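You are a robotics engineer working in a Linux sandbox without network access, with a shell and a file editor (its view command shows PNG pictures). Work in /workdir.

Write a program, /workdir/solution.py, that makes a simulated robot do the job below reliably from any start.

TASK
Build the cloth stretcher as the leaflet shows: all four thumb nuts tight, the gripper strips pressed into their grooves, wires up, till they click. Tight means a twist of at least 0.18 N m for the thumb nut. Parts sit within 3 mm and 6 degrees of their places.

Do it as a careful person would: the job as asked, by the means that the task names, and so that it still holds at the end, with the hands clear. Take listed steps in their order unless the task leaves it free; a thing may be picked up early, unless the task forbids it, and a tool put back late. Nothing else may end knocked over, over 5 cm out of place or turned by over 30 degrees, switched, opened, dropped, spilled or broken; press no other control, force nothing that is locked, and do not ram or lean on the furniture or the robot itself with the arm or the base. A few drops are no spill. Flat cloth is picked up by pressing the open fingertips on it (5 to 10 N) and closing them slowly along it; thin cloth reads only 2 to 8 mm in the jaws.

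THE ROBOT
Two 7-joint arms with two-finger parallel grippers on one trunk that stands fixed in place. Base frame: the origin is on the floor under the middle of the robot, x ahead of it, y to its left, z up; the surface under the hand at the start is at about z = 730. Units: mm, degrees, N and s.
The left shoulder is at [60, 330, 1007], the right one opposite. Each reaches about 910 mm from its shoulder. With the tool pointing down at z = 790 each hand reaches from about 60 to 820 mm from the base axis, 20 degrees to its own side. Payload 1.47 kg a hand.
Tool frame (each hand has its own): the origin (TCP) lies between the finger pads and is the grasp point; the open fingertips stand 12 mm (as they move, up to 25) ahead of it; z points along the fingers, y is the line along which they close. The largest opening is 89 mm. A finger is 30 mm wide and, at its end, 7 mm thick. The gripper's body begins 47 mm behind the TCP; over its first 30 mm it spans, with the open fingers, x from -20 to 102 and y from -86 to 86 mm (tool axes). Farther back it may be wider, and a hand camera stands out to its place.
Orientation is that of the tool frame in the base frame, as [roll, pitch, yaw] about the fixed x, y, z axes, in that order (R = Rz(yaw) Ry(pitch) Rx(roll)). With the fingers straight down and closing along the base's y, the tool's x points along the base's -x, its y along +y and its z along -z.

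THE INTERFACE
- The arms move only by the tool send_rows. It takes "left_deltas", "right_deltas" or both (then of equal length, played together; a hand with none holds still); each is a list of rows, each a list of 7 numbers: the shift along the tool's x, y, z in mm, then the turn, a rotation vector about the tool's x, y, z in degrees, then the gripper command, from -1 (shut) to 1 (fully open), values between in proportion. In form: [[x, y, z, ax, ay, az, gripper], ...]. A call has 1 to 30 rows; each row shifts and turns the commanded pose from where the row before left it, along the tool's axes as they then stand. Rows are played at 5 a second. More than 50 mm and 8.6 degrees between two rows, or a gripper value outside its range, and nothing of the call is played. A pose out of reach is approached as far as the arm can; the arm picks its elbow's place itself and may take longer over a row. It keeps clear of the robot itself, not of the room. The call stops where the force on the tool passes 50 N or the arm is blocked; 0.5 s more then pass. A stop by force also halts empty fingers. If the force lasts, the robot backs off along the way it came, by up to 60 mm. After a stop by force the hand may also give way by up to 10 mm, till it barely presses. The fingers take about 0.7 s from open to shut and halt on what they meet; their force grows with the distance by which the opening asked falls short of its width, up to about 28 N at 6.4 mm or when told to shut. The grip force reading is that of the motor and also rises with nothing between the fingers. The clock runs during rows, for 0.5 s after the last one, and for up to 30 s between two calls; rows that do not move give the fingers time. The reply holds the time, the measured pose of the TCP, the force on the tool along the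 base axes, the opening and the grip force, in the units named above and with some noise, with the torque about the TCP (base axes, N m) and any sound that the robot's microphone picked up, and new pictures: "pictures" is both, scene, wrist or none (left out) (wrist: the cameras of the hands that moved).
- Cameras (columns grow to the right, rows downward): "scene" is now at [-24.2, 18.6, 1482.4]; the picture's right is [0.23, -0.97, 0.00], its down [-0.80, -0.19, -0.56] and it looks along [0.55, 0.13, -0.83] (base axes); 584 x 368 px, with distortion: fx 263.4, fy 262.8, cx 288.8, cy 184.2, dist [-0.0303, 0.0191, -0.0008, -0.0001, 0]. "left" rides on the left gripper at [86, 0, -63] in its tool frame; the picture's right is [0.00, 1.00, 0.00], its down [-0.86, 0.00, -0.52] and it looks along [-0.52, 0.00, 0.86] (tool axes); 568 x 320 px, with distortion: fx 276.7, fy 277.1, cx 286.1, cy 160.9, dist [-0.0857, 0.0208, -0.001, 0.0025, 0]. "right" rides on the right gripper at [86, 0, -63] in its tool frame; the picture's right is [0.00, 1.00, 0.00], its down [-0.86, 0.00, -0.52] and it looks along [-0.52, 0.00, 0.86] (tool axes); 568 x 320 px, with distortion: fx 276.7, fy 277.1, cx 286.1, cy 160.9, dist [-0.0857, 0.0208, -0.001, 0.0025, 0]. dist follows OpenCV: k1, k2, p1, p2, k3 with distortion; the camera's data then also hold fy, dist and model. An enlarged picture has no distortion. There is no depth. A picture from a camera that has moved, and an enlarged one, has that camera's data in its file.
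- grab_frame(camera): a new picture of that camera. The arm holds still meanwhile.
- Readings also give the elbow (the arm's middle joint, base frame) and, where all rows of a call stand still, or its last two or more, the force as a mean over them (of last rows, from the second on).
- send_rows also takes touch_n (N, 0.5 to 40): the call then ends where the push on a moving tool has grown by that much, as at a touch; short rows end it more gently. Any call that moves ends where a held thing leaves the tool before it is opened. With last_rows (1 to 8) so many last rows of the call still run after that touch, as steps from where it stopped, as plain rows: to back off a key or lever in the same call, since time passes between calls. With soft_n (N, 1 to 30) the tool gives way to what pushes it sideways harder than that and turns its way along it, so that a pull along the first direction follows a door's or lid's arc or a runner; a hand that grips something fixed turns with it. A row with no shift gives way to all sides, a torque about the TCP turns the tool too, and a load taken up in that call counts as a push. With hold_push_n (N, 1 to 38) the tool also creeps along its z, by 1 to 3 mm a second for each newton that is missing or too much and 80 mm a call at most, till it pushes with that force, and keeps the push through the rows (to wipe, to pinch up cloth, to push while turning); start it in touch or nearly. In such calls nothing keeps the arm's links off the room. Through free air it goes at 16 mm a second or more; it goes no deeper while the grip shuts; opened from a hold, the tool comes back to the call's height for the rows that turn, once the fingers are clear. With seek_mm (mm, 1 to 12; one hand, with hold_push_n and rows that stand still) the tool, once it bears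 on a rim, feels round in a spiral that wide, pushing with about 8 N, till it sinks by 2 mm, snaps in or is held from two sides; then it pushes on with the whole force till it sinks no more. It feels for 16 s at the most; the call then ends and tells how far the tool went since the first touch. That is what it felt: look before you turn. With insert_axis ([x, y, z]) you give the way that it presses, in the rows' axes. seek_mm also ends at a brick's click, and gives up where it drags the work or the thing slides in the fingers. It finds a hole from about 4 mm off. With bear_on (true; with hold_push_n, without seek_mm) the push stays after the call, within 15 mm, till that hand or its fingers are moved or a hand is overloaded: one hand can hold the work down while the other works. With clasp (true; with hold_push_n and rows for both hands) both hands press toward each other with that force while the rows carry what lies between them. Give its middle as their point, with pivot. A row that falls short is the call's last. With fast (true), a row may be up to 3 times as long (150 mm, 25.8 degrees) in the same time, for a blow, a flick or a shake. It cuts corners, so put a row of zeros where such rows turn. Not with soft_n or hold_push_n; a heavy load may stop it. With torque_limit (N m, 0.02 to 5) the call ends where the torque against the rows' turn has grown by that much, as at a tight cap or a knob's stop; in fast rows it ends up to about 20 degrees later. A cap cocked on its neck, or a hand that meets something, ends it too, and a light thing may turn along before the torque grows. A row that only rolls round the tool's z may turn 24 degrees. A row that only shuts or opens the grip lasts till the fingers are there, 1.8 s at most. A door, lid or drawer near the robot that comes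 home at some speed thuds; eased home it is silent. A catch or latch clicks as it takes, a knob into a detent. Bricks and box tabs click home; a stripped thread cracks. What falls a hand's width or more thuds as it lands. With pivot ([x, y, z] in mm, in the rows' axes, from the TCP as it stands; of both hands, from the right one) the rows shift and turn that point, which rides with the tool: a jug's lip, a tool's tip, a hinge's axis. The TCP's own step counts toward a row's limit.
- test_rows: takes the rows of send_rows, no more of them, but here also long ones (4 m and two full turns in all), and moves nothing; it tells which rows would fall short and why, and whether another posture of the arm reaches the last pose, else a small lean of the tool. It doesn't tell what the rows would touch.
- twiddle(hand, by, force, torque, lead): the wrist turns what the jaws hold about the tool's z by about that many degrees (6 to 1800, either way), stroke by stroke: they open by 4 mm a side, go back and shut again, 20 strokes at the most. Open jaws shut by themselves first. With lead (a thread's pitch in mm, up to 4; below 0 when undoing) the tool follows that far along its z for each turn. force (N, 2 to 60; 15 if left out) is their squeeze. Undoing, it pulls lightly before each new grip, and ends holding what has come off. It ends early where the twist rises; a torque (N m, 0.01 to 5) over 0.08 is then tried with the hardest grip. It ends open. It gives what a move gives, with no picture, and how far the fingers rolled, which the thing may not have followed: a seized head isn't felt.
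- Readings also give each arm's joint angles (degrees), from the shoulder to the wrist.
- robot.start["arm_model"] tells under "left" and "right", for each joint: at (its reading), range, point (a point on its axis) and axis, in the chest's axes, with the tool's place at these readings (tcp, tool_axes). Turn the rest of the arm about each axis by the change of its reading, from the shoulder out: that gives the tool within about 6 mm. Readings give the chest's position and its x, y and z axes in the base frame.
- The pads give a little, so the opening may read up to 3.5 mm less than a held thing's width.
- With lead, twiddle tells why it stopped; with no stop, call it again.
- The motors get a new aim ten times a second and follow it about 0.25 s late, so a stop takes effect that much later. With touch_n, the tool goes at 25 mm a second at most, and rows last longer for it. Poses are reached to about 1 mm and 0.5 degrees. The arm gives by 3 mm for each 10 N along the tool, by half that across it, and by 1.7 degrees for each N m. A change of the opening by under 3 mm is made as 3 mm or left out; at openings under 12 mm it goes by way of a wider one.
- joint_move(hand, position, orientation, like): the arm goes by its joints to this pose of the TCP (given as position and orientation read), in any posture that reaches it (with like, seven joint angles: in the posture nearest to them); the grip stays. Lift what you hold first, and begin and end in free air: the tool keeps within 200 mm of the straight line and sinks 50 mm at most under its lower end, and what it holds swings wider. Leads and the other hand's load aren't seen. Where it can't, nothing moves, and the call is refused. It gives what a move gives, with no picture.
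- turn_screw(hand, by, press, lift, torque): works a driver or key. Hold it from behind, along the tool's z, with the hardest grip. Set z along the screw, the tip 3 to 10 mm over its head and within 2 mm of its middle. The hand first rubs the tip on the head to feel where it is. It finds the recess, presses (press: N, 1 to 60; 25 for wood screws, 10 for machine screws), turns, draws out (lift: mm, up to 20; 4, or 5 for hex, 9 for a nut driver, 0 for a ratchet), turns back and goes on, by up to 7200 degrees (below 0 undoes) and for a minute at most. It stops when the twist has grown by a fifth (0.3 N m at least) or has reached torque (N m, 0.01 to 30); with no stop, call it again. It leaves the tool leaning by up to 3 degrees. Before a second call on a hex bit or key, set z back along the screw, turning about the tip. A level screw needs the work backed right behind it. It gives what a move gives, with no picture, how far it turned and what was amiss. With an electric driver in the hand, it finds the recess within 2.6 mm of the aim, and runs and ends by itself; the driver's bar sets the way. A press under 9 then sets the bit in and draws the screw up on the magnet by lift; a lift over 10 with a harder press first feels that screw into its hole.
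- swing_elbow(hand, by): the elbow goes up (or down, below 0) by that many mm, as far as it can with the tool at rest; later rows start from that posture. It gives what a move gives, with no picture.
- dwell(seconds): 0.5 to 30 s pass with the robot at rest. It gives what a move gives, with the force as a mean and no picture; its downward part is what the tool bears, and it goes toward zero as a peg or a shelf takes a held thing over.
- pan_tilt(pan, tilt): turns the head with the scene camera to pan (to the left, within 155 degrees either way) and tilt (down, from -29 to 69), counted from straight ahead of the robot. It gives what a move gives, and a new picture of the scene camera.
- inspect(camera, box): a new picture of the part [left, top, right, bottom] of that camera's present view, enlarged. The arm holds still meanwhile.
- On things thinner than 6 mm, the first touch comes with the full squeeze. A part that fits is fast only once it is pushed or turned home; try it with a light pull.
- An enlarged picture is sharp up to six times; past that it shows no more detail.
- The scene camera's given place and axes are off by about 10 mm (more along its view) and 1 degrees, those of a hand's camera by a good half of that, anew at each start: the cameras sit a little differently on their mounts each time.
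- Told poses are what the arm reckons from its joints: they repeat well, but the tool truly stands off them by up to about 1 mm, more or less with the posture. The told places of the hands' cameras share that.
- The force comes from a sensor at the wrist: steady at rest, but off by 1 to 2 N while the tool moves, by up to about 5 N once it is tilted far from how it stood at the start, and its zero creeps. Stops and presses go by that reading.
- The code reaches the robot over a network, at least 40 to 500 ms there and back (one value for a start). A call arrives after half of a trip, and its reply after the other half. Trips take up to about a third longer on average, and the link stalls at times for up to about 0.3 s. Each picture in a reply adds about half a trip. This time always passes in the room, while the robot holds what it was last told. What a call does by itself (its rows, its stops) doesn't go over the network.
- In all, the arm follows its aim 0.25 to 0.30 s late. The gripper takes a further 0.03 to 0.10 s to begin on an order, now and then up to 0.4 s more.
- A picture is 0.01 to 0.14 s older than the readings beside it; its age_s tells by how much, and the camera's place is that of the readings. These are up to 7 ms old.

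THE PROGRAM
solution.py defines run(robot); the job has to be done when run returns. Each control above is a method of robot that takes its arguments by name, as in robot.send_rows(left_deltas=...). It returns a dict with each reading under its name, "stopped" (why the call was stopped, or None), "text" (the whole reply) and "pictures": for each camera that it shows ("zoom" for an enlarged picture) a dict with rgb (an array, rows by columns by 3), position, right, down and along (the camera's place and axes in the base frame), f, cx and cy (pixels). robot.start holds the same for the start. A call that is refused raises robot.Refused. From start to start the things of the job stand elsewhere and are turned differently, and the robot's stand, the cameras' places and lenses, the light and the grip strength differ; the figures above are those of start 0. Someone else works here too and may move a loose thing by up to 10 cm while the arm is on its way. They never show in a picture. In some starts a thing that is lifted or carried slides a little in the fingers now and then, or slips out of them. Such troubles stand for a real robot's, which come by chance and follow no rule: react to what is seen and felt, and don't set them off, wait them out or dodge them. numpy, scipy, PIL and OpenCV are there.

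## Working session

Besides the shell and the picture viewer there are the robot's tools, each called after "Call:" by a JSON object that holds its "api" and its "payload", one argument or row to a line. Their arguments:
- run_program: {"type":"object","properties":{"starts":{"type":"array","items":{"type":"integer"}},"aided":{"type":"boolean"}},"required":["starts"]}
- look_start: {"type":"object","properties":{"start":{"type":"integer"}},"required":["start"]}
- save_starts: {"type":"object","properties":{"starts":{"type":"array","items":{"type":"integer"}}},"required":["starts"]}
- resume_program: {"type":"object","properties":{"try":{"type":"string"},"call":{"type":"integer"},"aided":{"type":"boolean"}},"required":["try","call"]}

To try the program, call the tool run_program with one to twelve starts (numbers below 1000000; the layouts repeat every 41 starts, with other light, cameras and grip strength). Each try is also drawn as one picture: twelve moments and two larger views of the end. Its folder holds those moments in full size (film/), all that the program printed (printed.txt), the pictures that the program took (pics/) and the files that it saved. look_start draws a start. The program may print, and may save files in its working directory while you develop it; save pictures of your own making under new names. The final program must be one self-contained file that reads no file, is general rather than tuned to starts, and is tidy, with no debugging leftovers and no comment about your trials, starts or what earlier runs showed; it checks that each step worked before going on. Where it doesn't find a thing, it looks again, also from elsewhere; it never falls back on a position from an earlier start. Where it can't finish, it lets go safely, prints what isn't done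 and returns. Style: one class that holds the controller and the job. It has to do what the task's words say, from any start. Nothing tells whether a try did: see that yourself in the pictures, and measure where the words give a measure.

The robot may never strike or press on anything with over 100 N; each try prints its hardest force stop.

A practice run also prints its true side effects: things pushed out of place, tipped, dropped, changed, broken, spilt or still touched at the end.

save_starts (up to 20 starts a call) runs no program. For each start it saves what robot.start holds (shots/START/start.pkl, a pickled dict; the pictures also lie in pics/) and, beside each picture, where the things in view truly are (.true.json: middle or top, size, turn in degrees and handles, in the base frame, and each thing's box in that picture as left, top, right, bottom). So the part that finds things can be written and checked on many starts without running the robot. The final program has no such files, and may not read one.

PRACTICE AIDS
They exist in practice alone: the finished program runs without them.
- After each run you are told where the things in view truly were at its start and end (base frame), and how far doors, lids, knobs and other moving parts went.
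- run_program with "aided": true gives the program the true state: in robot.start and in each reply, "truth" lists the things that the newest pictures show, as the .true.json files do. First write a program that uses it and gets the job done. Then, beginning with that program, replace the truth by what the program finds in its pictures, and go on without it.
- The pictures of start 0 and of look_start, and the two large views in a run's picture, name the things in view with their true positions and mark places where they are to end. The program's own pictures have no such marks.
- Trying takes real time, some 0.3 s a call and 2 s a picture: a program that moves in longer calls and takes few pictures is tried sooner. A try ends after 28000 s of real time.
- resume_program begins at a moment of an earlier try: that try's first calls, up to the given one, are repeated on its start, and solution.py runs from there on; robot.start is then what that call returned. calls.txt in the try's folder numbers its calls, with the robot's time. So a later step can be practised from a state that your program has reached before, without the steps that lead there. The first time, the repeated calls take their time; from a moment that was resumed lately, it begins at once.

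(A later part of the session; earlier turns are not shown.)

```bash
cd /workdir && cat src/00_head.py src/10_class.py
```

```text
"""Builds the cloth stretcher: cheeks, brace, cross rails, side rails, thumb nuts, gripper strips.

Lengths are in mm, angles in degrees, poses are 4 x 4 matrices. A part's own frame has its origin in the
middle of its underside, x along its length and z up.
"""
import collections
import contextlib
import functools
import itertools
from types import SimpleNamespace as Record

import cv2
import numpy as np
from scipy.spatial.transform import Rotation

HANDS = ('left', 'right')
OTHER = {'left': 'right', 'right': 'left'}
SIDE = {'left': 1, 'right': -1}
UP = np.array([0., 0., 1.])
Spot = collections.namedtuple('Spot', 'pose match aloft', defaults=(1., False))
Plan = collections.namedtuple('Plan', 'hand grasp opening cost askew', defaults=(0., 0., np.eye(4)))


# ---------------------------------------------------------------- geometry

def shift(x=0., y=0., z=0.):
    pose = np.eye(4)
    pose[:3, 3] = x, y, z
    return pose


def turn(x=0., y=0., z=0.):
    pose = np.eye(4)
    pose[:3, :3] = cv2.Rodrigues(np.radians([x, y, z], dtype=float))[0]
    return pose


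def frame(axes, origin):
    pose = np.eye(4)
    pose[:3, :3], pose[:3, 3] = axes, origin
    return pose


def inverse(pose):
    return frame(pose[:3, :3].T, -pose[:3, :3].T @ pose[:3, 3])


def apply(pose, points):
    return np.asarray(points, float) @ pose[:3, :3].T + pose[:3, 3]


def rotation_of(pose):
    return np.degrees(Rotation.from_matrix(pose[:3, :3]).as_rotvec())


def heading(vector):
    return float(np.degrees(np.arctan2(vector[1], vector[0])))


def wrap(angle, period=360):
    return (angle + period / 2) % period - period / 2


def norm(vector):
    return float(np.linalg.norm(vector))


def unit(vector):
    return vector / np.maximum(np.linalg.norm(vector, axis=-1, keepdims=True), 1e-9)


def ramp(value, zero, one):
    return np.clip((value - zero) / (one - zero), 0, 1)


def angle_between(a, b):
    return float(np.degrees(np.arccos(np.clip(unit(a) @ unit(b), -1, 1))))


def swing(a, b):
    """The smallest turn that takes direction a to direction b."""
    return turn(*unit(np.cross(a, b)) * angle_between(a, b))


def apart(a, b):
    """Distance and angle between two poses."""
    return norm(a[:3, 3] - b[:3, 3]), norm(rotation_of(inverse(a) @ b))


def nudged(pose, step):
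    """The pose shifted and turned about its own origin, along its parent's axes."""
    return frame(turn(*step[3:])[:3, :3] @ pose[:3, :3], pose[:3, 3] + step[:3])


def blend(a, b, share):
    return nudged(a, share * np.r_[b[:3, 3] - a[:3, 3], rotation_of(b @ inverse(a))])


def boxes(*spans):
    """Boxes from (x0, x1, y0, y1, z0, z1), as an array of lower and upper corners."""
    return np.sort(np.array(spans, float).reshape(-1, 3, 2), axis=2).transpose(0, 2, 1)


def inside(points, spans):
    return ((points[:, None] > spans[:, 0]) & (points[:, None] < spans[:, 1])).all(2).any(1)


def placed(*posed_boxes):
    """Middles, axes and half sizes of the boxes of several (pose, boxes) pairs."""
    return (np.concatenate([apply(pose, b.mean(1)) for pose, b in posed_boxes]),
            np.concatenate([np.broadcast_to(pose[:3, :3], (len(b), 3, 3)) for pose, b in posed_boxes]),
            np.concatenate([(b[:, 1] - b[:, 0]) / 2 for _, b in posed_boxes]))


def lowest(pose, spans):
    middle, axes, half = placed((pose, spans))
    return float((middle[:, 2] - (abs(axes[:, 2]) * half).sum(1)).min())


def corners(part):
    """The corners of a loose part's outer box."""
    return apply(part.pose, list(itertools.product(*zip(part.shape.bulk.min((0, 1)), part.shape.bulk.max((0, 1))))))


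def level_spot(part):
    """A level frame at a loose part's middle, with x along the part."""
    return shift(*apply(part.pose, part.shape.middle)) @ turn(z=heading(part.pose[:3, 0]))


def aloft_spot(part):
    return Spot(part.pose @ shift(*part.shape.middle), aloft=True)


def rank_of(part):
    return part.rank


def gap(first, second, far=60.):
    """The least separation between two sets of placed boxes; below 0 where they overlap."""
    (ca, ra, ha), (cb, rb, hb) = first, second
    ea, eb = (np.einsum('nij,nj->ni', abs(r), h) for r, h in ((ra, ha), (rb, hb)))
    i, j = np.nonzero((abs(ca[:, None] - cb) - ea[:, None] - eb).max(2) < far)
    if not len(i):
        return far
    a, b = ra[i].transpose(0, 2, 1), rb[j].transpose(0, 2, 1)
    axes = np.concatenate([a, b, unit(np.cross(a[:, :, None], b[:, None]).reshape(-1, 9, 3))], axis=1)
    span = (abs(axes @ ra[i]) @ ha[i, :, None] + abs(axes @ rb[j]) @ hb[j, :, None])[..., 0]
    free = abs(axes @ (cb[j] - ca[i])[..., None])[..., 0] - span
    return min(far, float(np.where(span > 1e-3, free, -1e3).max(1).min()))


def hidden(points, eye, solids):
    """Which points lie behind one of the placed boxes, seen from the eye."""
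    middle, axes, half = solids
    start = np.einsum('bi,bij->bj', eye - middle, axes)
    ray = (points - eye) @ axes
    ray = np.where(abs(ray) < 1e-6, 1e-6, ray)
    half = (half - .2)[:, None]
    low, high = (-half - start[:, None]) / ray, (half - start[:, None]) / ray
    enter, leave = np.minimum(low, high).max(2), np.maximum(low, high).min(2)
    return ((enter < leave) & (enter < 1) & (leave > 0)).any(0)


# ---------------------------------------------------------------- the kit and the gripper

def make_shape(size, colour, solid, rings=(), posts=(), round_body=False):
    """A part's model: boxes, rings (x, z, radius, facing, rim) and upright posts (x, z0, z1, radius)."""
    points, tangents = [np.zeros((0, 3))], [np.zeros((0, 3))]
    for box, axis in itertools.product([] if round_body else solid, range(3)):
        u, v = (axis + 1) % 3, (axis + 2) % 3
        length = box[1, axis] - box[0, axis]
        count = int(np.clip(length / 2, 3, 10 + length / 9))
        for a, b in itertools.product(box[:, u], box[:, v]):
            line = np.zeros((count, 3))
            line[:, axis], line[:, u], line[:, v] = box[0, axis] + length * (np.arange(count) + .5) / count, a, b
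            line = line[sum(inside(line + du * np.eye(3)[u] + dv * np.eye(3)[v], solid) for du in (-.05, .05) for dv in (-.05, .05)) == 1]
            points.append(line)
            tangents.append(np.tile(np.eye(3)[axis], (len(line), 1)))
    bulk = solid
    if posts and not round_body:
        bulk = np.concatenate([solid, boxes(*[(x - r, x + r, -r, r, z0, z1) for x, z0, z1, r in posts])])
    if round_body:
        bulk = boxes((-size[0] / 2, size[0] / 2, -size[1] / 2, size[1] / 2, 0, size[2]))
    filling = np.random.default_rng(0).uniform(solid.min((0, 1)), solid.max((0, 1)), (250, 3))
    return Record(size=np.array(size, float), colour=colour, solid=solid, bulk=bulk, rings=rings, posts=posts, filling=filling[inside(filling, solid)],
                  points=np.concatenate(points), tangents=np.concatenate(tangents), middle=np.array([0, 0, size[2] / 2]))


def rail_boxes(lap_low, lap_high):
    return boxes((-81.5, 81.5, -18, 18, 0, 13), (-81.5, 81.5, 8.5, 18, 13, 18), (-81.5, 81.5, -18, -8.5, 13, 18),
                 *[(s * 70.6, s * 81.5, -8.5, 8.5, 13, 18) for s in (-1, 1)],
                 *[(s * 81.5, s * 118, -18, 18, lap_low, lap_high) for s in (-1, 1)])


def holes(low, high):
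    return [(x, z, 3.45, facing, False) for x in (-100, 100) for z, facing in ((low, -1), (high, 1))]


SHAPES = {
    'base': make_shape((260, 260, 18), 'pale', boxes(
        (-130, 130, -130, 130, 0, 8), (-130, 130, -90.5, 90.5, 8, 18),
        *[(-130, 130, s * 109.5, s * 130, 8, 18) for s in (-1, 1)],
        *[(s * 115.5, s * 130, t * 90.5, t * 109.5, 8, 18) for s in (-1, 1) for t in (-1, 1)])),
    'cheek': make_shape((230, 18, 70), 'brown', boxes(
        (-115, 115, -9, 9, 0, 28.5), *[(s * 8.5, s * 115, -9, 9, 28.5, 70) for s in (-1, 1)]),
        rings=[(x, 100, 2.3, 1, False) for x in (-100, 100)], posts=[(x, 70, 100, 3) for x in (-100, 100)]),
    'brace': make_shape((250, 16, 36), 'pale', boxes(
        (-125, 125, -8, 8, 18.2, 36), (-90.5, 90.5, -8, 8, 0, 18.2), *[(s * 109.8, s * 125, -8, 8, 0, 18.2) for s in (-1, 1)])),
    'cross rail': make_shape((236, 36, 18), 'pale', rail_boxes(0, 9), rings=holes(0, 9)),
    'side rail': make_shape((236, 36, 18), 'brown', rail_boxes(9, 18), rings=holes(9, 18)),
    'nut': make_shape((26, 26, 14), 'black', boxes(
        (-8.3, 8.3, -8.3, 8.3, 4, 13), (-11, 11, -4.5, 4.5, 4, 13), (-4.5, 4.5, -11, 11, 4, 13), (-6, 6, -6, 6, 1, 4)),
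        rings=[(0, 13.8, 12.3, 1, True), (0, 3.3, 12.3, -1, True), (0, 0, 9.2, -1, True), (0, 13.2, 3.3, 1, False), (0, .8, 3.3, -1, False)],
        posts=[(0, 3, 14, 12.8)], round_body=True),
    'strip': make_shape((140, 16, 13), 'grey', boxes((-70, 70, -8, 8, 0, 13))),
    'mat': make_shape((350, 900, 8), 'blue', boxes((-175, 175, -450, 450, 0, 8))),
}
LOOK_ALIKES = {'pale': ('pale', 'grey'), 'brown': ('brown',), 'black': ('black',), 'grey': ('grey', 'black')}
TABLE_TOP, STANDS = boxes((-205, 400, -900, 590, -50, 200)), (-178, -232)
CHEEK_STANDS = boxes(*[(x - 13, x + 13, y + s * 9.5, y + s * 16, 8, 20) for x in (-80, 80) for y in STANDS for s in (-1, 1)])

# The leaflet in a frame at the middle of its foot: its bulk, and spots on it with and without a drawing.
LEAFLET = boxes(*[(.53 * z - 4, 195, -214, 214, z, z + 34) for z in range(0, 270, 34)])
DRAWN = apply(turn(y=28), [(0, y, z) for z, row in ((222, (151, 51, -50, -150)), (134, (151, 51, -50)), (52, (100, -100))) for y in row])
BLANK = apply(turn(y=28), [(0, y, z) for z, row in ((222, (100, 0, -100)), (180, (151, 51, -50)), (134, (100, 0, -150)),
                                                    (52, (170, 30, -40, -160))) for y in row])

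# The leaflet's steps: each kind of part with its places in the base's frame, whose x runs along the slots.
PLACES = {
    'cheek': [shift(0, y, 8) for y in (100, -100)],
    'brace': [shift(0, 0, 18.7) @ turn(z=90)],
    'cross rail': [shift(x, 0, 78) @ turn(z=90) for x in (100, -100)],
    'side rail': [shift(0, y, 78) for y in (100, -100)],
    'nut': [shift(x, y, 96) for x in (100, -100) for y in (100, -100)],
    'strip': [shift(x, 0, 90.5) @ turn(z=90) for x in (100, -100)] + [shift(0, y, 90.5) for y in (100, -100)],
}
SMALL = 'nut', 'strip'
SEARCH_ORDER = 'cheek', 'side rail', 'cross rail', 'brace', 'strip', 'nut'
FINISHED = boxes((-130, 130, -130, 130, 0, 18), (-118, 118, -118, 118, 18, 110))

# How each kind is held: spots along it and heights of the fingertips over its underside. How it goes in: its slope, and as heights
# over its place, where it enters, meets the rim that sets its ends, is levelled and may be let go. Last, the kinds that take it.
HOLDS = {kind: Record(spots=spots, heights=heights, slope=slope, depth=depth, rim=rim, level=level, home=home, seats=seats)
         for kind, spots, heights, slope, (depth, rim, level, home), seats in (
    ('cheek', (-26, 26, -55, 55), (35,), 1.6, (10, 10, 4.5, 2.5), ()),
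    ('brace', (0, -28, 28, -55, 55), (15, 10, 22), 1.6, (60, 18, 12.5, 2.5), ('cheek',)),
    ('cross rail', (0, -25, 25, -55, 55), (3, 6, 9), 1.6, (30, 30, 21, 2.5), ('cheek',)),
    ('side rail', (0, -25, 25, -55, 55), (3, 6, 9), 1.6, (21, 21, 4.5, 2.5), ('cheek',)),
    ('nut', (0,), (2.5, 4.5, 7, 10), 0, (12, 12, 12, 9), ('side rail',)),
    ('strip', (0, -20, 20, -40, 40), (7, 3), .9, (5.5, 5.5, 4.5, 3.6), ('cross rail', 'side rail')))}

THREAD_PITCH, TIGHT, HARDEST_PRESS = 1., .3, 36.
WIRE_PITCH, WIRY, COLLAR_BIAS = 2.41, .42, .06
OPEN = 89.
WRIST_BACK, WRIST_OUT = 247., 76.
UPPER_ARM, FOREARM, FOREARM_KINK = 297.7, 351.2, 12.75
REST_JOINTS = [-55, -15, 0, 125, 0, 70, 0]
GIVE = np.array([.15, .15, .3, 1.7, 1.7, 1.7])
FINGERS_DOWN = turn(x=180)
SIGHT_LINES = [UP] + [(turn(z=bearing) @ turn(y=tilt))[:3, 2] for tilt in (14, 28, 42) for bearing in range(0, 360, 45)]


def elbow_for(wrist):
    """Where the raised elbow is for a wrist; both from the shoulder."""
    along = unit(wrist)
    out = min((UPPER_ARM ** 2 - FOREARM ** 2 + wrist @ wrist) / (2 * norm(wrist)), UPPER_ARM)
    return out * along + unit(UP - along[2] * along) * np.sqrt(max(UPPER_ARM ** 2 - out ** 2, 0))


def limb(start, end):
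    """The pose and box of an arm's link between two points."""
    return shift(*start) @ swing(UP + 1e-6, end - start), boxes((-45, 45, -45, 45, 0, norm(end - start)))


def fingertip(width):
    """How far the fingertips stand ahead of the TCP at this opening."""
    return float(np.sqrt(54.7 ** 2 - (width / 2 - 9) ** 2)) - 29.8


def gripper_boxes(width):
    """Two boxes for the fingers' ends, then the rest of the hand with its camera and the wrist."""
    inner, tip = width / 2, fingertip(width)
    spans = [(-16, 16, s * inner, s * (inner + 7), tip - 42, tip) for s in (-1, 1)]
    for s in (-1, 1):
        spans += [(-10, 10, s * inner, s * (inner + 14), tip - 42, tip - 8),
                  (-15, 15, s * min(inner, 14), s * (inner + 20), -47, tip - 34),
                  (-8, 8, s * 20, s * (55 + .36 * width), -88, tip - 52)]
    return boxes(*spans, (-28, 28, -53, 53, -90, -46), (-40, 40, -53, 53, -160, -90), (-58, -30, -18, 18, -120, -80),
                 (30, 114, -22, 22, -125, -58), (-60, 60, -60, 60, -300, -160))


def outline(shape, eye):
    """Points and tangents of the edges that may show from the eye, in the part's frame."""
    points, tangents = [shape.points], [shape.tangents]
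    for x, z, radius, facing, rim in shape.rings:
        angles = np.linspace(0, 2 * np.pi, 40 if rim else 14, endpoint=False)
        out = np.c_[np.cos(angles), np.sin(angles), 0 * angles]
        ring = radius * out + (x, 0, z)
        seen = ((eye[2] - z) * facing > 0) | (rim & (((eye - ring) * out).sum(1) > 0))
        points.append(ring[seen])
        tangents.append(np.cross(UP, out)[seen])
    for x, low, high, radius in shape.posts:
        sight = eye - (x, 0, (low + high) / 2)
        if norm(sight[:2]) > max(1.5 * radius, .2 * abs(sight[2])):
            out = unit(sight * (1, 1, 0))
            back = radius / norm(sight[:2])
            for s in (-1, 1):
                side = back * out + s * np.sqrt(1 - back ** 2) * np.cross(UP, out)
                points.append(radius * side + (x, 0, 0) + np.linspace(low + 2, high - 2, int((high - low) / 2.5))[:, None] * UP)
                tangents.append(np.tile(UP, (len(points[-1]), 1)))
    return np.concatenate(points), np.concatenate(tangents)


# ---------------------------------------------------------------- pictures

def told_camera(picture):
    u, _, v = np.linalg.svd(np.array([picture['right'], picture['down'], picture['along']], float).T)
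    return frame(u @ v, picture['position'])


def project(picture, points):
    """Pixels of points given in the camera's frame; those behind or far beside it land far outside."""
    x, y = np.clip(points[..., :2] / np.maximum(points[..., 2:], 1e-3), -2, 2).reshape(-1, 2).T
    if 'dist' in picture:
        k1, k2, p1, p2, k3 = picture['dist']
        r2 = x * x + y * y
        radial = 1 + r2 * (k1 + r2 * (k2 + r2 * k3))
        x, y = x * radial + 2 * p1 * x * y + p2 * (r2 + 2 * x * x), y * radial + p1 * (r2 + 2 * y * y) + 2 * p2 * x * y
< truncated lines 329-407 >
...S, 'scene')}
        self.white = {}
        self.base = self.mat = None
        self.parts = []
        self.fixtures = []
        self.mirages = []
        self.misfits = []
        self.releases = []
        self.setbacks = []
        self.dead_ends = []
        self.vain_searches = 0
        self.scene_pose = None
        self.table = 730.
        self.parked = {hand: placed(*self.whole_arm(hand, self.rest_pose(hand), 25)) for hand in HANDS}

    # ------------------------------------------------------------ readings and rows

    def call(self, control, **arguments):
        try:
            reply = getattr(self.robot, control)(**arguments)
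        except self.robot.Refused as refusal:
            raise Trouble(f'{control} was refused: {refusal}')
        self.reading.update(reply)
        if 'hand' in arguments:
            self.aim[arguments['hand']] = self.tool(arguments['hand'])
        return reply

    def tool(self, hand):
        axes = Rotation.from_euler('xyz', self.reading[hand + '_orientation'], degrees=True).as_matrix()
        return frame(axes, self.reading[hand + '_position'])

    def width(self, hand):
        return self.reading[hand + '_grip_width']

    def wrench(self, hand):
        return np.r_[self.reading[hand + '_ft_force'], self.reading[hand + '_torque']]

    def load(self, hand):
        """Force and torque on the tool beyond those it last had in free air."""
        return self.wrench(hand) - self.unloaded[hand]

    def still(self, hand, count=1):
        return [[0.] * 6 + [self.grip[hand]]] * count

    def rows(self, hand, path, pace, ease=True):
        """Rows along a list of poses, with at most pace (mm, degrees) in each."""
        marks = np.r_[0, np.cumsum([max(np.divide(apart(a, b), pace)) + 1e-9 for a, b in zip(path, path[1:])])]
        count = int(np.ceil(marks[-1] + (1 if ease and marks[-1] > .5 else 0)))
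        steps = np.ones(count)
        if ease and count > 2:
            steps[[0, -1]] = .5
        rows, last = [], path[0]
        for mark in np.cumsum(steps) / steps.sum() * marks[-1]:
            k = min(np.searchsorted(marks, mark), len(path) - 1)
            pose = blend(path[k - 1], path[k], (mark - marks[k - 1]) / (marks[k] - marks[k - 1]))
            step = inverse(last) @ pose
            rows.append([*step[:3, 3].tolist(), *rotation_of(step).tolist(), self.grip[hand]])
            last = pose
        return rows

    def send(self, hand, rows, **options):
        for first in range(0, len(rows), 30):
            reply = self.call('send_rows', **{hand + '_deltas': rows[first:first + 30]}, **options)
            self.follow(hand, rows[first:first + 30], reply['stopped'], options.get('fast'))
            if reply['stopped']:
                break
        self.check_load(hand)
        return reply

    def follow(self, hand, rows, stopped, in_air):
        """Keeps track of the commanded pose, which the arm meets only roughly and leaves under a load."""
        if in_air and not stopped:
            self.unloaded[hand] = self.wrench(hand)
        felt, poses = nudged(self.tool(hand), -GIVE * self.load(hand)), [self.aim[hand]]
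        for row in rows:
            start, end = poses[-1], poses[-1] @ shift(*row[:3]) @ turn(*row[3:6])
            poses += [blend(start, end, share) for share in ((.25, .5, .75, 1) if stopped else (1,))]
        told = min(poses, key=lambda pose: norm((pose - felt)[:3, 3])) if stopped else poses[-1]
        shares = ramp(np.array(apart(told, felt)), np.array([.7, .35]), np.array([1.5, .75]))
        self.aim[hand] = blend(told, felt, np.repeat(.3 + .7 * shares, 3))

    def line(self, hand, goal, pace=(25, 6), **options):
        """A straight move; returns the reply."""
        return self.send(hand, self.rows(hand, [self.aim[hand], goal], pace) + self.still(hand), **options)

    def set_jaws(self, hand, width):
        self.grip[hand] = float(np.clip(2 * width / OPEN - 1, -1, 1))
        return self.send(hand, self.still(hand))

    # ------------------------------------------------------------ reach and clearance

    def polar(self, hand, pose):
        """Radius and bearing from the shoulder, height, lean (two numbers) and the wrist's twist."""
        out = pose[:3, 3] - self.shoulder[hand]
        local = turn(z=-heading(out)) @ pose
        lean = swing(-UP, local[:3, 2])
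        return np.r_[norm(out[:2]), heading(out), pose[2, 3], rotation_of(lean)[:2], heading((inverse(lean) @ local)[:3, 0])]

    def from_polar(self, hand, polar):
        radius, bearing, height, lean_x, lean_y, twist = polar
        return (shift(*self.shoulder[hand][:2], height) @ turn(z=bearing) @ shift(radius)
                @ turn(lean_x, lean_y) @ turn(z=twist) @ FINGERS_DOWN)

    def wrist(self, hand, pose):
        """Where the wrist is, from the shoulder."""
        along = pose[:3, 2]
        out = pose[:3, 3] - WRIST_BACK * along - self.shoulder[hand]
        bent = unit(out * (1, 1, 0)) + .5 * UP
        return out - WRIST_OUT * unit(bent - along * (bent @ along))

    def wrist_bend(self, hand, pose):
        """How far the tool is bent down and sideways from the forearm, as sines, with the elbow up."""
        wrist = self.wrist(hand, pose)
        forearm = wrist - elbow_for(wrist)
        level = unit(wrist * (1, 1, 0))
        slope = np.arctan2(forearm[2], forearm @ level) - np.radians(FOREARM_KINK)
        return pose[:3, 2] @ (np.sin(slope) * level - np.cos(slope) * UP), pose[:3, 2] @ (-level[1], level[0], 0)

    def crowded(self, hand, pose):
        """Whether the hand or its camera comes nearer to the other shoulder than the robot lets it."""
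        points = apply(pose, [(0, 0, -60), (0, 0, -WRIST_BACK), (86, 0, -90)]) - self.shoulder[OTHER[hand]]
        return (np.hypot(points[:, 0], points[:, 1]) < (194, 194, 172)).any()

    def strain(self, hand, pose, twist_limit=150):
        """0 for an easy pose, rising to 1 at the limits of the arm, infinite beyond. Poses that have failed cost more."""
        extension, twist = norm(self.wrist(hand, pose)), abs(self.polar(hand, pose)[5])
        ahead = pose[0, 3] - WRIST_BACK * pose[0, 2]
        shares = (extension - 590) / 52, (215 - extension) / 65, (twist - twist_limit + 40) / 40, (230 - ahead) / 90
        if max(shares) > 1 or self.crowded(hand, pose):
            return np.inf
        down, sideways = self.wrist_bend(hand, pose)
        failures = sum(other == hand and (np.array(apart(pose, failed)) < (70, 10)).all() for other, failed in self.dead_ends)
        return sum(max(share, 0) ** 2 for share in shares) + ramp(down, .3, 0) * (.5 + 4 * abs(sideways)) + 2.5 * failures

    def pose_of(self, part, tools=None):
        """Where a part is in the robot's frame; it may be loose, in a hand or on the base."""
        if part.carrier in HANDS:
            return (tools[part.carrier] if tools else self.tool(part.carrier)) @ part.pose
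        return self.base.pose @ part.pose if part.carrier == 'base' else part.pose

    def obstacles(self, without=(), extra=()):
        things = [(self.pose_of(part), part.shape.bulk + (0 if part.sure else np.array([[-2], [2]]))) for part in self.parts
                  if part.carrier not in HANDS and not any(part is other for other in without)]
        floor = boxes((-2000, 2000, -2000, 2000, self.table - 100, self.table))
        return placed((np.eye(4), floor), *things, *extra, *[(f.pose, f.boxes) for f in self.fixtures])

    def elbow(self, hand, pose):
        if pose is None:
            return np.array(self.reading[hand + '_elbow'])
        return self.shoulder[hand] + elbow_for(self.wrist(hand, pose))

    def arm(self, hand, pose=None, room=0.):
        """The hand, the forearm and the load as (pose, boxes) pairs, with room around them; as they stand if no pose is given."""
        elbow, pose, load = self.elbow(hand, pose), self.tool(hand) if pose is None else pose, self.held[hand]
        limbs = [(pose, gripper_boxes(self.width(hand))), limb(pose[:3, 3] - WRIST_BACK * pose[:3, 2], elbow)]
        limbs += [(pose @ load.pose, load.shape.bulk)] if load else []
        return [(where, spans + [[-room], [room]]) for where, spans in limbs]

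    def whole_arm(self, hand, pose=None, room=0.):
        """The same with the upper arm and the column under the shoulder."""
        shoulder = self.shoulder[hand]
        limbs = limb(shoulder, self.elbow(hand, pose)), limb(shoulder, shoulder - 260 * UP)
        return self.arm(hand, pose, room) + [(where, spans + [[-room - 15], [room + 15]]) for where, spans in limbs]

    def clearance(self, hand, pose, obstacles):
        """How far the arm and its load keep from the obstacles."""
        return gap(placed(*self.arm(hand, pose)), obstacles)

    # ------------------------------------------------------------ travel

    def within_reach(self, hand, polar):
        """The polar pose drawn in, pushed out or swung aside till the arm reaches it."""
        polar = polar.copy()
        for _ in range(60):
            pose = self.from_polar(hand, polar)
            extension = norm(self.wrist(hand, pose))
            if not 160 < extension < 640:
                polar[0] += -3 if extension > 400 else 3
            elif self.crowded(hand, pose):
                polar[1] += .3 * SIDE[hand]
            else:
                break
        return polar

    def reachable(self, hand, pose):
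        return self.from_polar(hand, self.within_reach(hand, self.polar(hand, pose)))

    def route(self, hand, start, goal):
        """Legs of a free path: straight over if possible, else up, across and down."""
        obstacles = self.obstacles(extra=self.whole_arm(OTHER[hand], room=10))
        a, b = self.polar(hand, start), self.polar(hand, goal)
        last_joint = SIDE[hand] * self.reading[hand + '_joint angles'][6]
        a[5] = last_joint + wrap(a[5] - last_joint)
        ends = [self.clearance(hand, pose, obstacles) for pose in (start, goal)]
        best = None
        higher, lower = max(a[2], b[2]), min(a[2], b[2])
        for height in (None, *np.arange(higher, self.table + 420, 25), *np.arange(higher - 25, lower, -25)):
            corners = [a, b] if height is None else [a, np.r_[a[:2], height, a[3:]], np.r_[b[:2], height, b[3:]], b]
            legs = []
            for p, q in zip(corners, corners[1:]):
                count = int(np.ceil(max(np.abs(q - p) / (15, 1.5, 15, 4, 4, 6))))
                if count:
                    legs.append([self.from_polar(hand, self.within_reach(hand, p + (q - p) * k / count)) for k in range(count + 1)])
            if not legs:
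                return [[start, goal]]
            legs[0][0], legs[-1][-1] = start, goal
            worst = 0
            for pose in itertools.chain(*legs):
                wanted = min(22, *[end - 2 + .15 * norm(pose[:3, 3] - p[:3, 3]) for end, p in zip(ends, (start, goal))])
                worst = max(worst, wanted - self.clearance(hand, pose, obstacles))
            if worst <= 0:
                return legs
            if best is None or worst < best[0] - 1:
                best = worst, legs
        return best[1] if best[0] < 14 else None

    def travel(self, hand, goal, optional=False):
        """Takes the hand to a pose through free air. Toward an optional goal it goes as far as it gets."""
        if goal is None:
            raise Trouble(f'the {hand} hand has no free place to go')
        for attempt in range(1 if optional else 4):
            if attempt == 2 or self.wound_up(hand, goal):
                self.unwind(hand)
            legs = self.route(hand, self.aim[hand], goal)
            if legs:
                rows = [row for leg in legs for row in self.rows(hand, leg, (45, 14) if self.held[hand] else (65, 20))]
                before = self.unloaded[hand]
                stopped = self.send(hand, rows + self.still(hand), fast=True)['stopped']
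                if 'force' in (stopped or '') or (norm((self.wrench(hand) - before)[:3]) > 4.5 and self.relieve(hand)):
                    self.give_up(hand, goal, f'the {hand} hand met something on its way')
                if (np.array(apart(self.tool(hand), goal)) < (2.5, 1.2)).all():
                    return
        if not optional:
            self.give_up(hand, goal, f'the {hand} hand does not reach its goal')

    def relieve(self, hand):
        """Lifts the hand a little; tells whether that took a load off it."""
        before = self.wrench(hand)
        self.back_off(hand, shift(z=40) @ self.tool(hand), (8, 3))
        self.unloaded[hand] = self.wrench(hand)
        return norm((self.wrench(hand) - before)[:3]) > 3

    def give_up(self, hand, pose, why):
        self.dead_ends.append((hand, pose))
        raise Trouble(why)

    def check_load(self, hand):
        part = self.held[hand]
        if part and self.width(hand) < part.grasp.width - 6:
            self.held[hand] = None
            self.releases.append((part.kind, self.pose_of(part)[:3, 3]))
            self.parts = [other for other in self.parts if other is not part]
            raise Trouble(f'the {part.kind} slipped out of the fingers')

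    def wound_up(self, hand, goal):
        """Whether the arm has twisted toward its joints' ends, or carries its elbow too far aside for this goal."""
        joints = np.array(self.reading[hand + '_joint angles'])
        straight = self.wrist_bend(hand, goal)[0] < .35
        return abs(joints[[0, 2, 4]]).max() > 140 or self.elbow_aside(hand) > (70 if straight else 220)

    def elbow_aside(self, hand):
        return norm(self.elbow(hand, None) - self.elbow(hand, self.tool(hand)))

    def rest_pose(self, hand):
        return self.from_polar(hand, (330, 55 * SIDE[hand], self.table + 290, 0, 0, 0))

    def park(self, hand):
        if apart(self.tool(hand), self.rest_pose(hand))[0] > 10:
            self.travel(hand, self.rest_pose(hand))
            if self.elbow_aside(hand) > 70:
                self.unwind(hand)

    def unwind(self, hand):
        """Brings the arm from any posture to its rest, elbow up; a flipped wrist gets there by way of a stretched one."""
        def by_joints(pose):
            angles = Rotation.from_matrix(pose[:3, :3]).as_euler('xyz', degrees=True)
            with contextlib.suppress(Trouble):
                return self.call('joint_move', hand=hand, position=pose[:3, 3].tolist(), orientation=angles.tolist(), like=REST_JOINTS)

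        self.back_off(hand, shift(z=max(0, self.table + 290 - self.tool(hand)[2, 3])) @ self.tool(hand), (45, 8))
        if self.tool(hand)[2, 3] < self.table + 260:
            raise Trouble(f'the {hand} hand does not rise clear of the work')
        for bearing in (10, -20, 40):
            if by_joints(self.rest_pose(hand)):
                break
            by_joints(self.from_polar(hand, (600, bearing * SIDE[hand], self.table + 420, 0, -80, 0)))
        self.send(hand, self.still(hand))
```

```bash
cd /workdir && sed -n 325,389p src/00_head.py; sed -n 1,22p src/10_class.py; cat src/20_see.py
```

```text
        k1, k2, p1, p2, k3 = picture['dist']
        r2 = x * x + y * y
        radial = 1 + r2 * (k1 + r2 * (k2 + r2 * k3))
        x, y = x * radial + 2 * p1 * x * y + p2 * (r2 + 2 * x * x), y * radial + p1 * (r2 + 2 * y * y) + 2 * p2 * x * y
    pixels = np.c_[x * picture['f'] + picture['cx'], y * picture.get('fy', picture['f']) + picture['cy']]
    return np.where(points[..., 2:] > 5, pixels.reshape(points.shape[:-1] + (2,)), -1e4)


def within(picture, pixels, margin=3):
    height, width = picture['rgb'].shape[:2]
    return ((pixels > margin - .5) & (pixels < (width - .5 - margin, height - .5 - margin))).all(-1)


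def sample(image, pixels):
    return cv2.remap(image, pixels.astype(np.float32), None, cv2.INTER_LINEAR, borderMode=cv2.BORDER_REPLICATE)


def silhouette(picture, camera, solids):
    """1 where one of the placed boxes shows in the picture, else 0."""
    mask = np.zeros(picture['rgb'].shape[:2], np.uint8)
    signs = np.array(list(itertools.product((-1, 1), repeat=3)))
    for middle, axes, half in zip(*solids):
        corners = apply(inverse(camera), middle + (signs * half) @ axes.T)
        if corners[:, 2].min() > 10:
            cv2.fillConvexPoly(mask, cv2.convexHull(project(picture, corners).clip(-5000, 5000).astype(np.int32)), 1)
    return mask


def bar_matches(image, length, width, pitch):
    """The best match of a bar, brighter than its surroundings, at each cell of a map, and its heading."""
    rows, columns = image.shape
    side = int(np.hypot(rows, columns))
    long, wide, band = (2 * int(size / pitch / 2) + 1 for size in (length, width, 7))
    best, headings = np.full(image.shape, -1, np.float32), np.zeros(image.shape, np.float32)
    for angle in np.linspace(0, 180, 2 if length == width < 50 else 45, endpoint=False):
        warp = cv2.getRotationMatrix2D((columns / 2, rows / 2), angle, 1)
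        warp[:, 2] += (side - columns) / 2, (side - rows) / 2
        turned = cv2.warpAffine(image, warp, (side, side))
        inside, flank, cap = (cv2.blur(turned, size) for size in ((long, wide), (long, band), (band, wide)))
        match = inside.copy()
        for beside, size, axis in ((flank, wide, 0), (cap, long, 1)):
            one, other = (np.roll(beside, s * ((size + band) // 2 + int(7 / pitch)), axis) for s in (-1, 1))
            match -= .12 * (one + other) + .22 * np.maximum(one, other)
        match = cv2.warpAffine(match, warp, (columns, rows), flags=cv2.INTER_LINEAR | cv2.WARP_INVERSE_MAP)
        headings[match > best] = angle
        best = np.maximum(best, match)
    return best, headings


def edges_near(view, pixels, normals, reach):
    """Offsets and strengths of the colour edges along each normal, within reach pixels."""
    level = int(np.clip(np.ceil(np.log2(reach / 16)), 0, 4))
    if level not in view.cache:
        view.cache[level] = cv2.GaussianBlur(view.picture['rgb'].astype(np.float32), (0, 0), .8 * 1.6 ** level)
    step = .6 * 1.7 ** level
    offsets = step * np.arange(-int(reach / step) - 2, int(reach / step) + 3)
    line = pixels[:, None] + offsets[:, None] * normals[:, None]
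    aside = (normals[:, ::-1] * (1, -1))[:, None] * 1.2 * 1.5 ** level
    profile = sum(sample(view.cache[level], line + k * aside) for k in (-1, 0, 1)) / 3
    slope = np.linalg.norm(profile[:, 2:] - profile[:, :-2], axis=2)
    before, middle, after = slope[:, :-2], slope[:, 1:-1], slope[:, 2:]
    peak = (middle >= before) & (middle > after)
    fine = .5 * (before - after) / np.minimum(before - 2 * middle + after, -1e-9)
    return offsets[2:-2] + step * np.where(peak, fine, 0), peak * middle / (np.linalg.norm(profile[:, 2:-2], axis=2) + 70), step


class Trouble(Exception):
    """A step did not work out; the job looks again and retries."""


class StretcherJob:

    def __init__(self, robot):
        self.robot = robot
        self.reading = dict(robot.start)
        self.shoulder = {hand: np.array(robot.start['chest position']) + np.array(robot.start['arm_model'][hand]['point'][1])
                         for hand in HANDS}
        self.grip = {hand: 1. for hand in HANDS}
        self.held = {hand: None for hand in HANDS}
        self.aim = {hand: self.tool(hand) for hand in HANDS}
        self.unloaded = {hand: self.wrench(hand) for hand in HANDS}
        self.told_mount = {'scene': np.eye(4)}
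        self.mount = {camera: Record(pose=np.eye(4), kind='error') for camera in (*HANDS, 'scene')}
        self.white = {}
        self.base = self.mat = None
        self.parts = []
        self.fixtures = []
    # ------------------------------------------------------------ taking pictures

    def snap(self, camera, box=None, station=None):
        """A view: a picture with the poses of the hands. Views from one stand share a station."""
        if box is None:
            picture = self.call('grab_frame', camera=camera)['pictures'][camera]
        else:
            picture = self.call('inspect', camera=camera, box=[int(round(edge)) for edge in box])['pictures']['zoom']
        tools = {hand: self.tool(hand) for hand in HANDS}
        stand = told_camera(picture)
        if camera in HANDS:
            self.told_mount.setdefault(camera, inverse(tools[camera]) @ stand)
            stand = tools[camera] = stand @ inverse(self.told_mount[camera])
        else:
            self.scene_pose = stand
        limbs = [pair for hand in HANDS if hand != camera for pair in self.limbs(hand)]
        return Record(picture=picture, camera=camera, stand=stand, tools=tools, limbs=limbs, cache={},
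                      widths={hand: self.width(hand) for hand in HANDS}, station=station or Record(pose=np.eye(4), kind='error'))

    def limbs(self, hand):
        """The forearm and the upper arm, as they may hide things."""
        elbow = self.elbow(hand, None)
        links = limb(apply(self.tool(hand), (0, 0, -WRIST_BACK)), elbow), limb(elbow, self.shoulder[hand])
        return [(where, spans + [[-25], [25]]) for where, spans in links]

    def lens(self, camera):
        """A camera's pose on its hand, as told and then corrected."""
        return self.told_mount[camera] @ self.mount[camera].pose

    def camera_of(self, view, steady=False):
        """The camera's pose; steady leaves out the arm's error, which a held part shares."""
        return view.stand @ (np.eye(4) if steady else view.station.pose) @ self.lens(view.camera)

    def zoom_on(self, camera, points, margin=8., station=None, most=6.):
        """An enlarged view of the place of these points, or None if they are out of sight."""
        lens = self.robot.start['pictures'][camera]
        height, width = lens['rgb'].shape[:2]
        pose = (self.tool(camera) if camera in HANDS else self.scene_pose) @ self.lens(camera)
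        local = apply(inverse(pose), np.reshape(points, (-1, 3)))
        pixels = project(lens, local)
        seen = within(lens, pixels, -60)
        if not within(lens, pixels).any():
            return None
        room = margin * lens['f'] / local[seen, 2].min()
        low, high = np.maximum(pixels[seen].min(0) - room, 0), np.minimum(pixels[seen].max(0) + room, (width, height))
        size = np.array([width, height]) * min(1, max(1 / most, *(high - low) / (width, height)))
        corner = np.clip((low + high - size) / 2, 0, (width, height) - size)
        return self.snap(camera, np.r_[corner, corner + size], station)

    def tiles(self, camera):
        """The camera's whole view as four enlarged pictures."""
        height, width = self.robot.start['pictures'][camera]['rgb'].shape[:2]
        station = Record(pose=np.eye(4), kind='error')
        return [self.snap(camera, np.array([x, y, x + .53, y + .53]) * (width, height, width, height), station)
                for x in (0, .47) for y in (0, .47)]

    @staticmethod
    def about(toward):
        """Directions to look from, each with a cost for straying from this one."""
        return [(aim, angle_between(aim, toward) / 12) for aim in (unit(toward), *SIGHT_LINES)]

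    def viewpoint(self, hand, target, distance, aims, twist=None, across=None, beside=()):
        """The best pose from which the hand's camera sees the target, from one of the aims (direction, cost)."""
        mount, now = self.lens(hand), self.polar(hand, self.tool(hand))
        bearing = heading(target - self.shoulder[hand])
        options = []
        for (aim, cost), roll in itertools.product(aims, range(-150, 151, 15)):
            axes = swing(-UP, -aim) @ turn(z=bearing + roll - 90) @ FINGERS_DOWN
            pose = frame(axes[:3, :3], target + distance * aim) @ inverse(mount)
            polar = self.polar(hand, pose)
            cost += self.strain(hand, pose) + ((lean / 34) ** 4 if (lean := norm(polar[3:5])) < 52 else np.inf)
            cost += abs(polar[5] - now[5]) / 150 if twist is None else abs(polar[5] - twist) / 20
            if across is not None:
                cost += 3 * (1 - (axes[:3, 0] @ across) ** 2)
            options.append((cost, len(options), pose, aim))
        room = self.obstacles(extra=beside or self.whole_arm(OTHER[hand], self.rest_pose(OTHER[hand]), 10))
        for cost, _, pose, aim in sorted(options):
            if cost < np.inf and self.clearance(hand, pose, room) > 25:
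                return Record(pose=pose, cost=cost, hand=hand, aim=aim)
        return Record(pose=None, cost=np.inf, hand=hand, aim=UP)

    def best_viewpoint(self, *wishes, **options):
        return min((self.viewpoint(hand, *wishes, **options) for hand in HANDS), key=lambda stand: stand.cost)

    # ------------------------------------------------------------ fitting models to pictures

    def visible(self, view, part, others):
        """The part's edge points and tangents that show in the view, in the robot's frame."""
        pose = self.pose_of(part, view.tools)
        camera = self.camera_of(view, part.carrier == view.camera)
        points, tangents = outline(part.shape, apply(inverse(pose), camera[:3, 3]))
        points, tangents = apply(pose, points), tangents @ pose[:3, :3].T
        solids = [(self.pose_of(other, view.tools), other.shape.solid if other is part else other.shape.bulk) for other in others]
        keep = self.in_sight(view, camera, points, solids) & (abs((unit(points - camera[:3, 3]) * tangents).sum(1)) < .97)
        return points[keep], tangents[keep], camera

    @staticmethod
    def in_sight(view, camera, points, solids):
        """Which points show in the view, past these solids and the arms."""
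        keep = within(view.picture, project(view.picture, apply(inverse(camera), points)), 4)
        hands = [(view.tools[hand], gripper_boxes(view.widths[hand])[:8 if hand == view.camera else 13] + [[-1.5, 0, -1], [1.5, 0, 1.5]])
                 for hand in HANDS]
        if keep.any():
            keep[keep] = ~hidden(points[keep], camera[:3, 3], placed(*solids, *hands, *view.limbs))
        return keep

    def bystanders(self, parts):
        """These parts and the known ones near enough to hide them."""
        return parts + [other for other in self.parts if not any(other is part for part in parts) and other.sure
                        and (other.carrier in HANDS or any(apart(self.pose_of(other), self.pose_of(part))[0] < 300 for part in parts))]

    def fit(self, views, parts, free, reaches=(5, 3, 1.8, 1, .7)):
        """Moves the free frames, given as (frame, six sigmas), till the parts' edges lie on those in the views.

        Returns the share of each part's visible edge points that found an edge, and their number.
        """
        others = self.bystanders(parts)
        slots = {id(thing): 6 * k for k, (thing, _) in enumerate(free)}
        sigma = np.concatenate([np.array(s, float) for _, s in free] + [[]])
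        moved = np.concatenate([np.r_[thing.pose[:3, 3], rotation_of(thing.pose)] * (thing.kind == 'error') for thing, _ in free] + [[]])
        for reach in reaches:
            tracks = [self.track(view, part, others, reach, slots) for view in views for part in parts]
            tracks = [track for track in tracks if track]
            step = np.zeros(len(sigma))
            for narrow in (.7, .45, .3):
                normal, pull = np.diag(sigma ** -2.), -moved / sigma ** 2
                for track in tracks:
                    miss = track.offsets - (track.jacobian @ step[track.columns])[:, None]
                    spread = max(narrow * reach * track.scale, .8)
                    likely = np.minimum(track.strengths, .08) ** .7 * np.exp(-.5 * (miss / spread) ** 2)
                    pick = np.arange(len(miss)), likely.argmax(1)
                    track.miss, track.strength = miss[pick], track.strengths[pick]
                    weight = np.clip(track.strength / .03 - .15, 0, 1) / (1 + (2 * track.miss / spread) ** 2) ** 2
                    weight = weight / (.8 + .3 * track.scale + .3 * spread) ** 2
                    weighted = track.jacobian.T * weight
                    normal[np.ix_(track.columns, track.columns)] += weighted @ track.jacobian
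                    pull[track.columns] += weighted @ track.offsets[pick]
                step = np.linalg.solve(normal, pull) if len(sigma) else step
            moved += step
            for thing, _ in free:
                thing.pose = nudged(thing.pose, step[slots[id(thing)]:][:6])
        results = []
        for part in parts:
            hits = np.concatenate([np.clip(t.strength / .015 - .4, 0, 1) * (abs(t.miss) < .7 + .35 * t.scale)
                                   for t in tracks if t.part is part] + [[]])
            results.append(Record(share=hits.sum() / max(len(hits), 1), count=len(hits), evidence=(hits - .4).sum()))
        return results

    def search(self, views, part, axes, sigma, colour_weight=1.5):
        """Tries many steps of a part, of about sigma along and round these axes, and takes the best by edges and colour."""
        basis = np.kron(np.eye(2), axes) * sigma
        others, reach = self.bystanders([part]), 2 * max(sigma[:3]) + 3
        tracks = [track for view in views if (track := self.track(view, part, others, reach, {id(part): 0}))]
        borders = [self.colour_border(track) for track in tracks]
        chance, best = np.random.default_rng(0), np.zeros((1, 6))
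        for spread, blur in ((1, 3), (.4, 1.8), (.2, 1.2), (.1, .8)):
            steps = np.repeat(best, 1200 // len(best), 0)
            steps = np.r_[best, steps + spread * chance.standard_normal(steps.shape)]
            score = -(steps ** 2).sum(1) * (1 + .005 * sum(len(track.strengths) for track in tracks))
            for track, border in zip(tracks, borders):
                width = max(blur * track.scale / track.pitch, 1)
                edges = cv2.GaussianBlur(ramp(track.strengths, .005, .07) ** .7, (0, 1), width, borderType=cv2.BORDER_CONSTANT)
                profile = (np.tanh(2.5 * width * edges) + colour_weight * border).astype(np.float32)
                across = np.float32(track.jacobian @ basis / track.pitch) @ np.float32(steps.T) + (profile.shape[1] - 1) / 2
                down = np.repeat(np.arange(len(profile), dtype=np.float32)[:, None], len(steps), 1)
                score += cv2.remap(profile, across, down, cv2.INTER_LINEAR).sum(0)
            best = steps[np.argsort(-score)[:30]]
        part.pose = nudged(part.pose, basis @ best[0])
        return score.max() / max(1, sum(len(track.strengths) for track in tracks))

    def colour_border(self, track):
        """How well the part's colour ends at each offset from the points of its silhouette."""
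        view, part, count = track.view, track.part, track.strengths.shape[1]
        mask = silhouette(view.picture, track.camera, placed((self.pose_of(part, view.tools), part.shape.solid)))
        before, after = (np.float32(sample(mask, (track.pixels + s * 3 * track.scale * track.normals)[:, None])) for s in (-1, 1))
        line = track.pixels[:, None] + track.pitch * (np.arange(count) - (count - 1) / 2)[:, None] * track.normals[:, None]
        half = int(5 * track.scale / track.pitch) + 1
        colour = sample(self.colours(view)[part.shape.colour], line)
        return (before - after) * cv2.filter2D(colour, -1, np.r_[np.ones(half), 0, -np.ones(half)][None] / half, borderType=cv2.BORDER_REPLICATE)

    def track(self, view, part, others, reach, slots):
        """The picture's edges near a part's edge points, and how those points move with the free frames."""
        points, tangents, camera = self.visible(view, part, others)
        if len(points) < 3:
            return None
        local = apply(inverse(camera), points)
        pixels = project(view.picture, local)
        slopes = np.stack([project(view.picture, local + .1 * axis) - pixels for axis in camera[:3, :3]], 2) * 10
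        normals = unit((slopes @ tangents[..., None])[..., 0])[:, ::-1] * (1, -1)
        gradient = (normals[:, None] @ slopes)[:, 0]
        scale = view.picture['f'] / np.median(local[:, 2])
        offsets, strengths, pitch = edges_near(view, pixels, normals, max(3., 1.3 * reach * scale))
        pose, own = self.pose_of(part, view.tools), part.carrier == view.camera
        chain = [(part, pose, 1), (self.mount[view.camera], camera, -1)]
        if not own:
            chain.append((view.station, view.stand @ view.station.pose, -1))
        if part.carrier == 'base':
            chain.append((self.base, self.base.pose, 1))
        columns, blocks = [], [np.zeros((len(points), 0))]
        for thing, where, sign in chain:
            if id(thing) in slots:
                axes = where[:3, :3] @ thing.pose[:3, :3].T
                columns += range(slots[id(thing)], slots[id(thing)] + 6)
                blocks += [sign * gradient @ axes, sign * np.radians(np.cross(points - where[:3, 3], gradient) @ axes)]
        return Record(part=part, view=view, camera=camera, pixels=pixels, normals=normals, offsets=offsets, strengths=strengths,
                      scale=scale, pitch=pitch, columns=np.array(columns, int), jacobian=np.concatenate(blocks, axis=1))

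    @staticmethod
    def stations(views, sigma=(.4, .4, .4, .05, .05, .05), but_last=True):
        """The arm's small errors at each stand, as free frames; the last stand is the reference."""
        found = list({id(view.station): view.station for view in views}.values())
        return [(station, sigma) for station in (found[:-1] if but_last else found)]

    @staticmethod
    def new_part(kind, pose):
        return Record(kind=kind, shape=SHAPES[kind], pose=pose, carrier=None, sure=False, examined=False, fast=False, place=None, score=1.)
```

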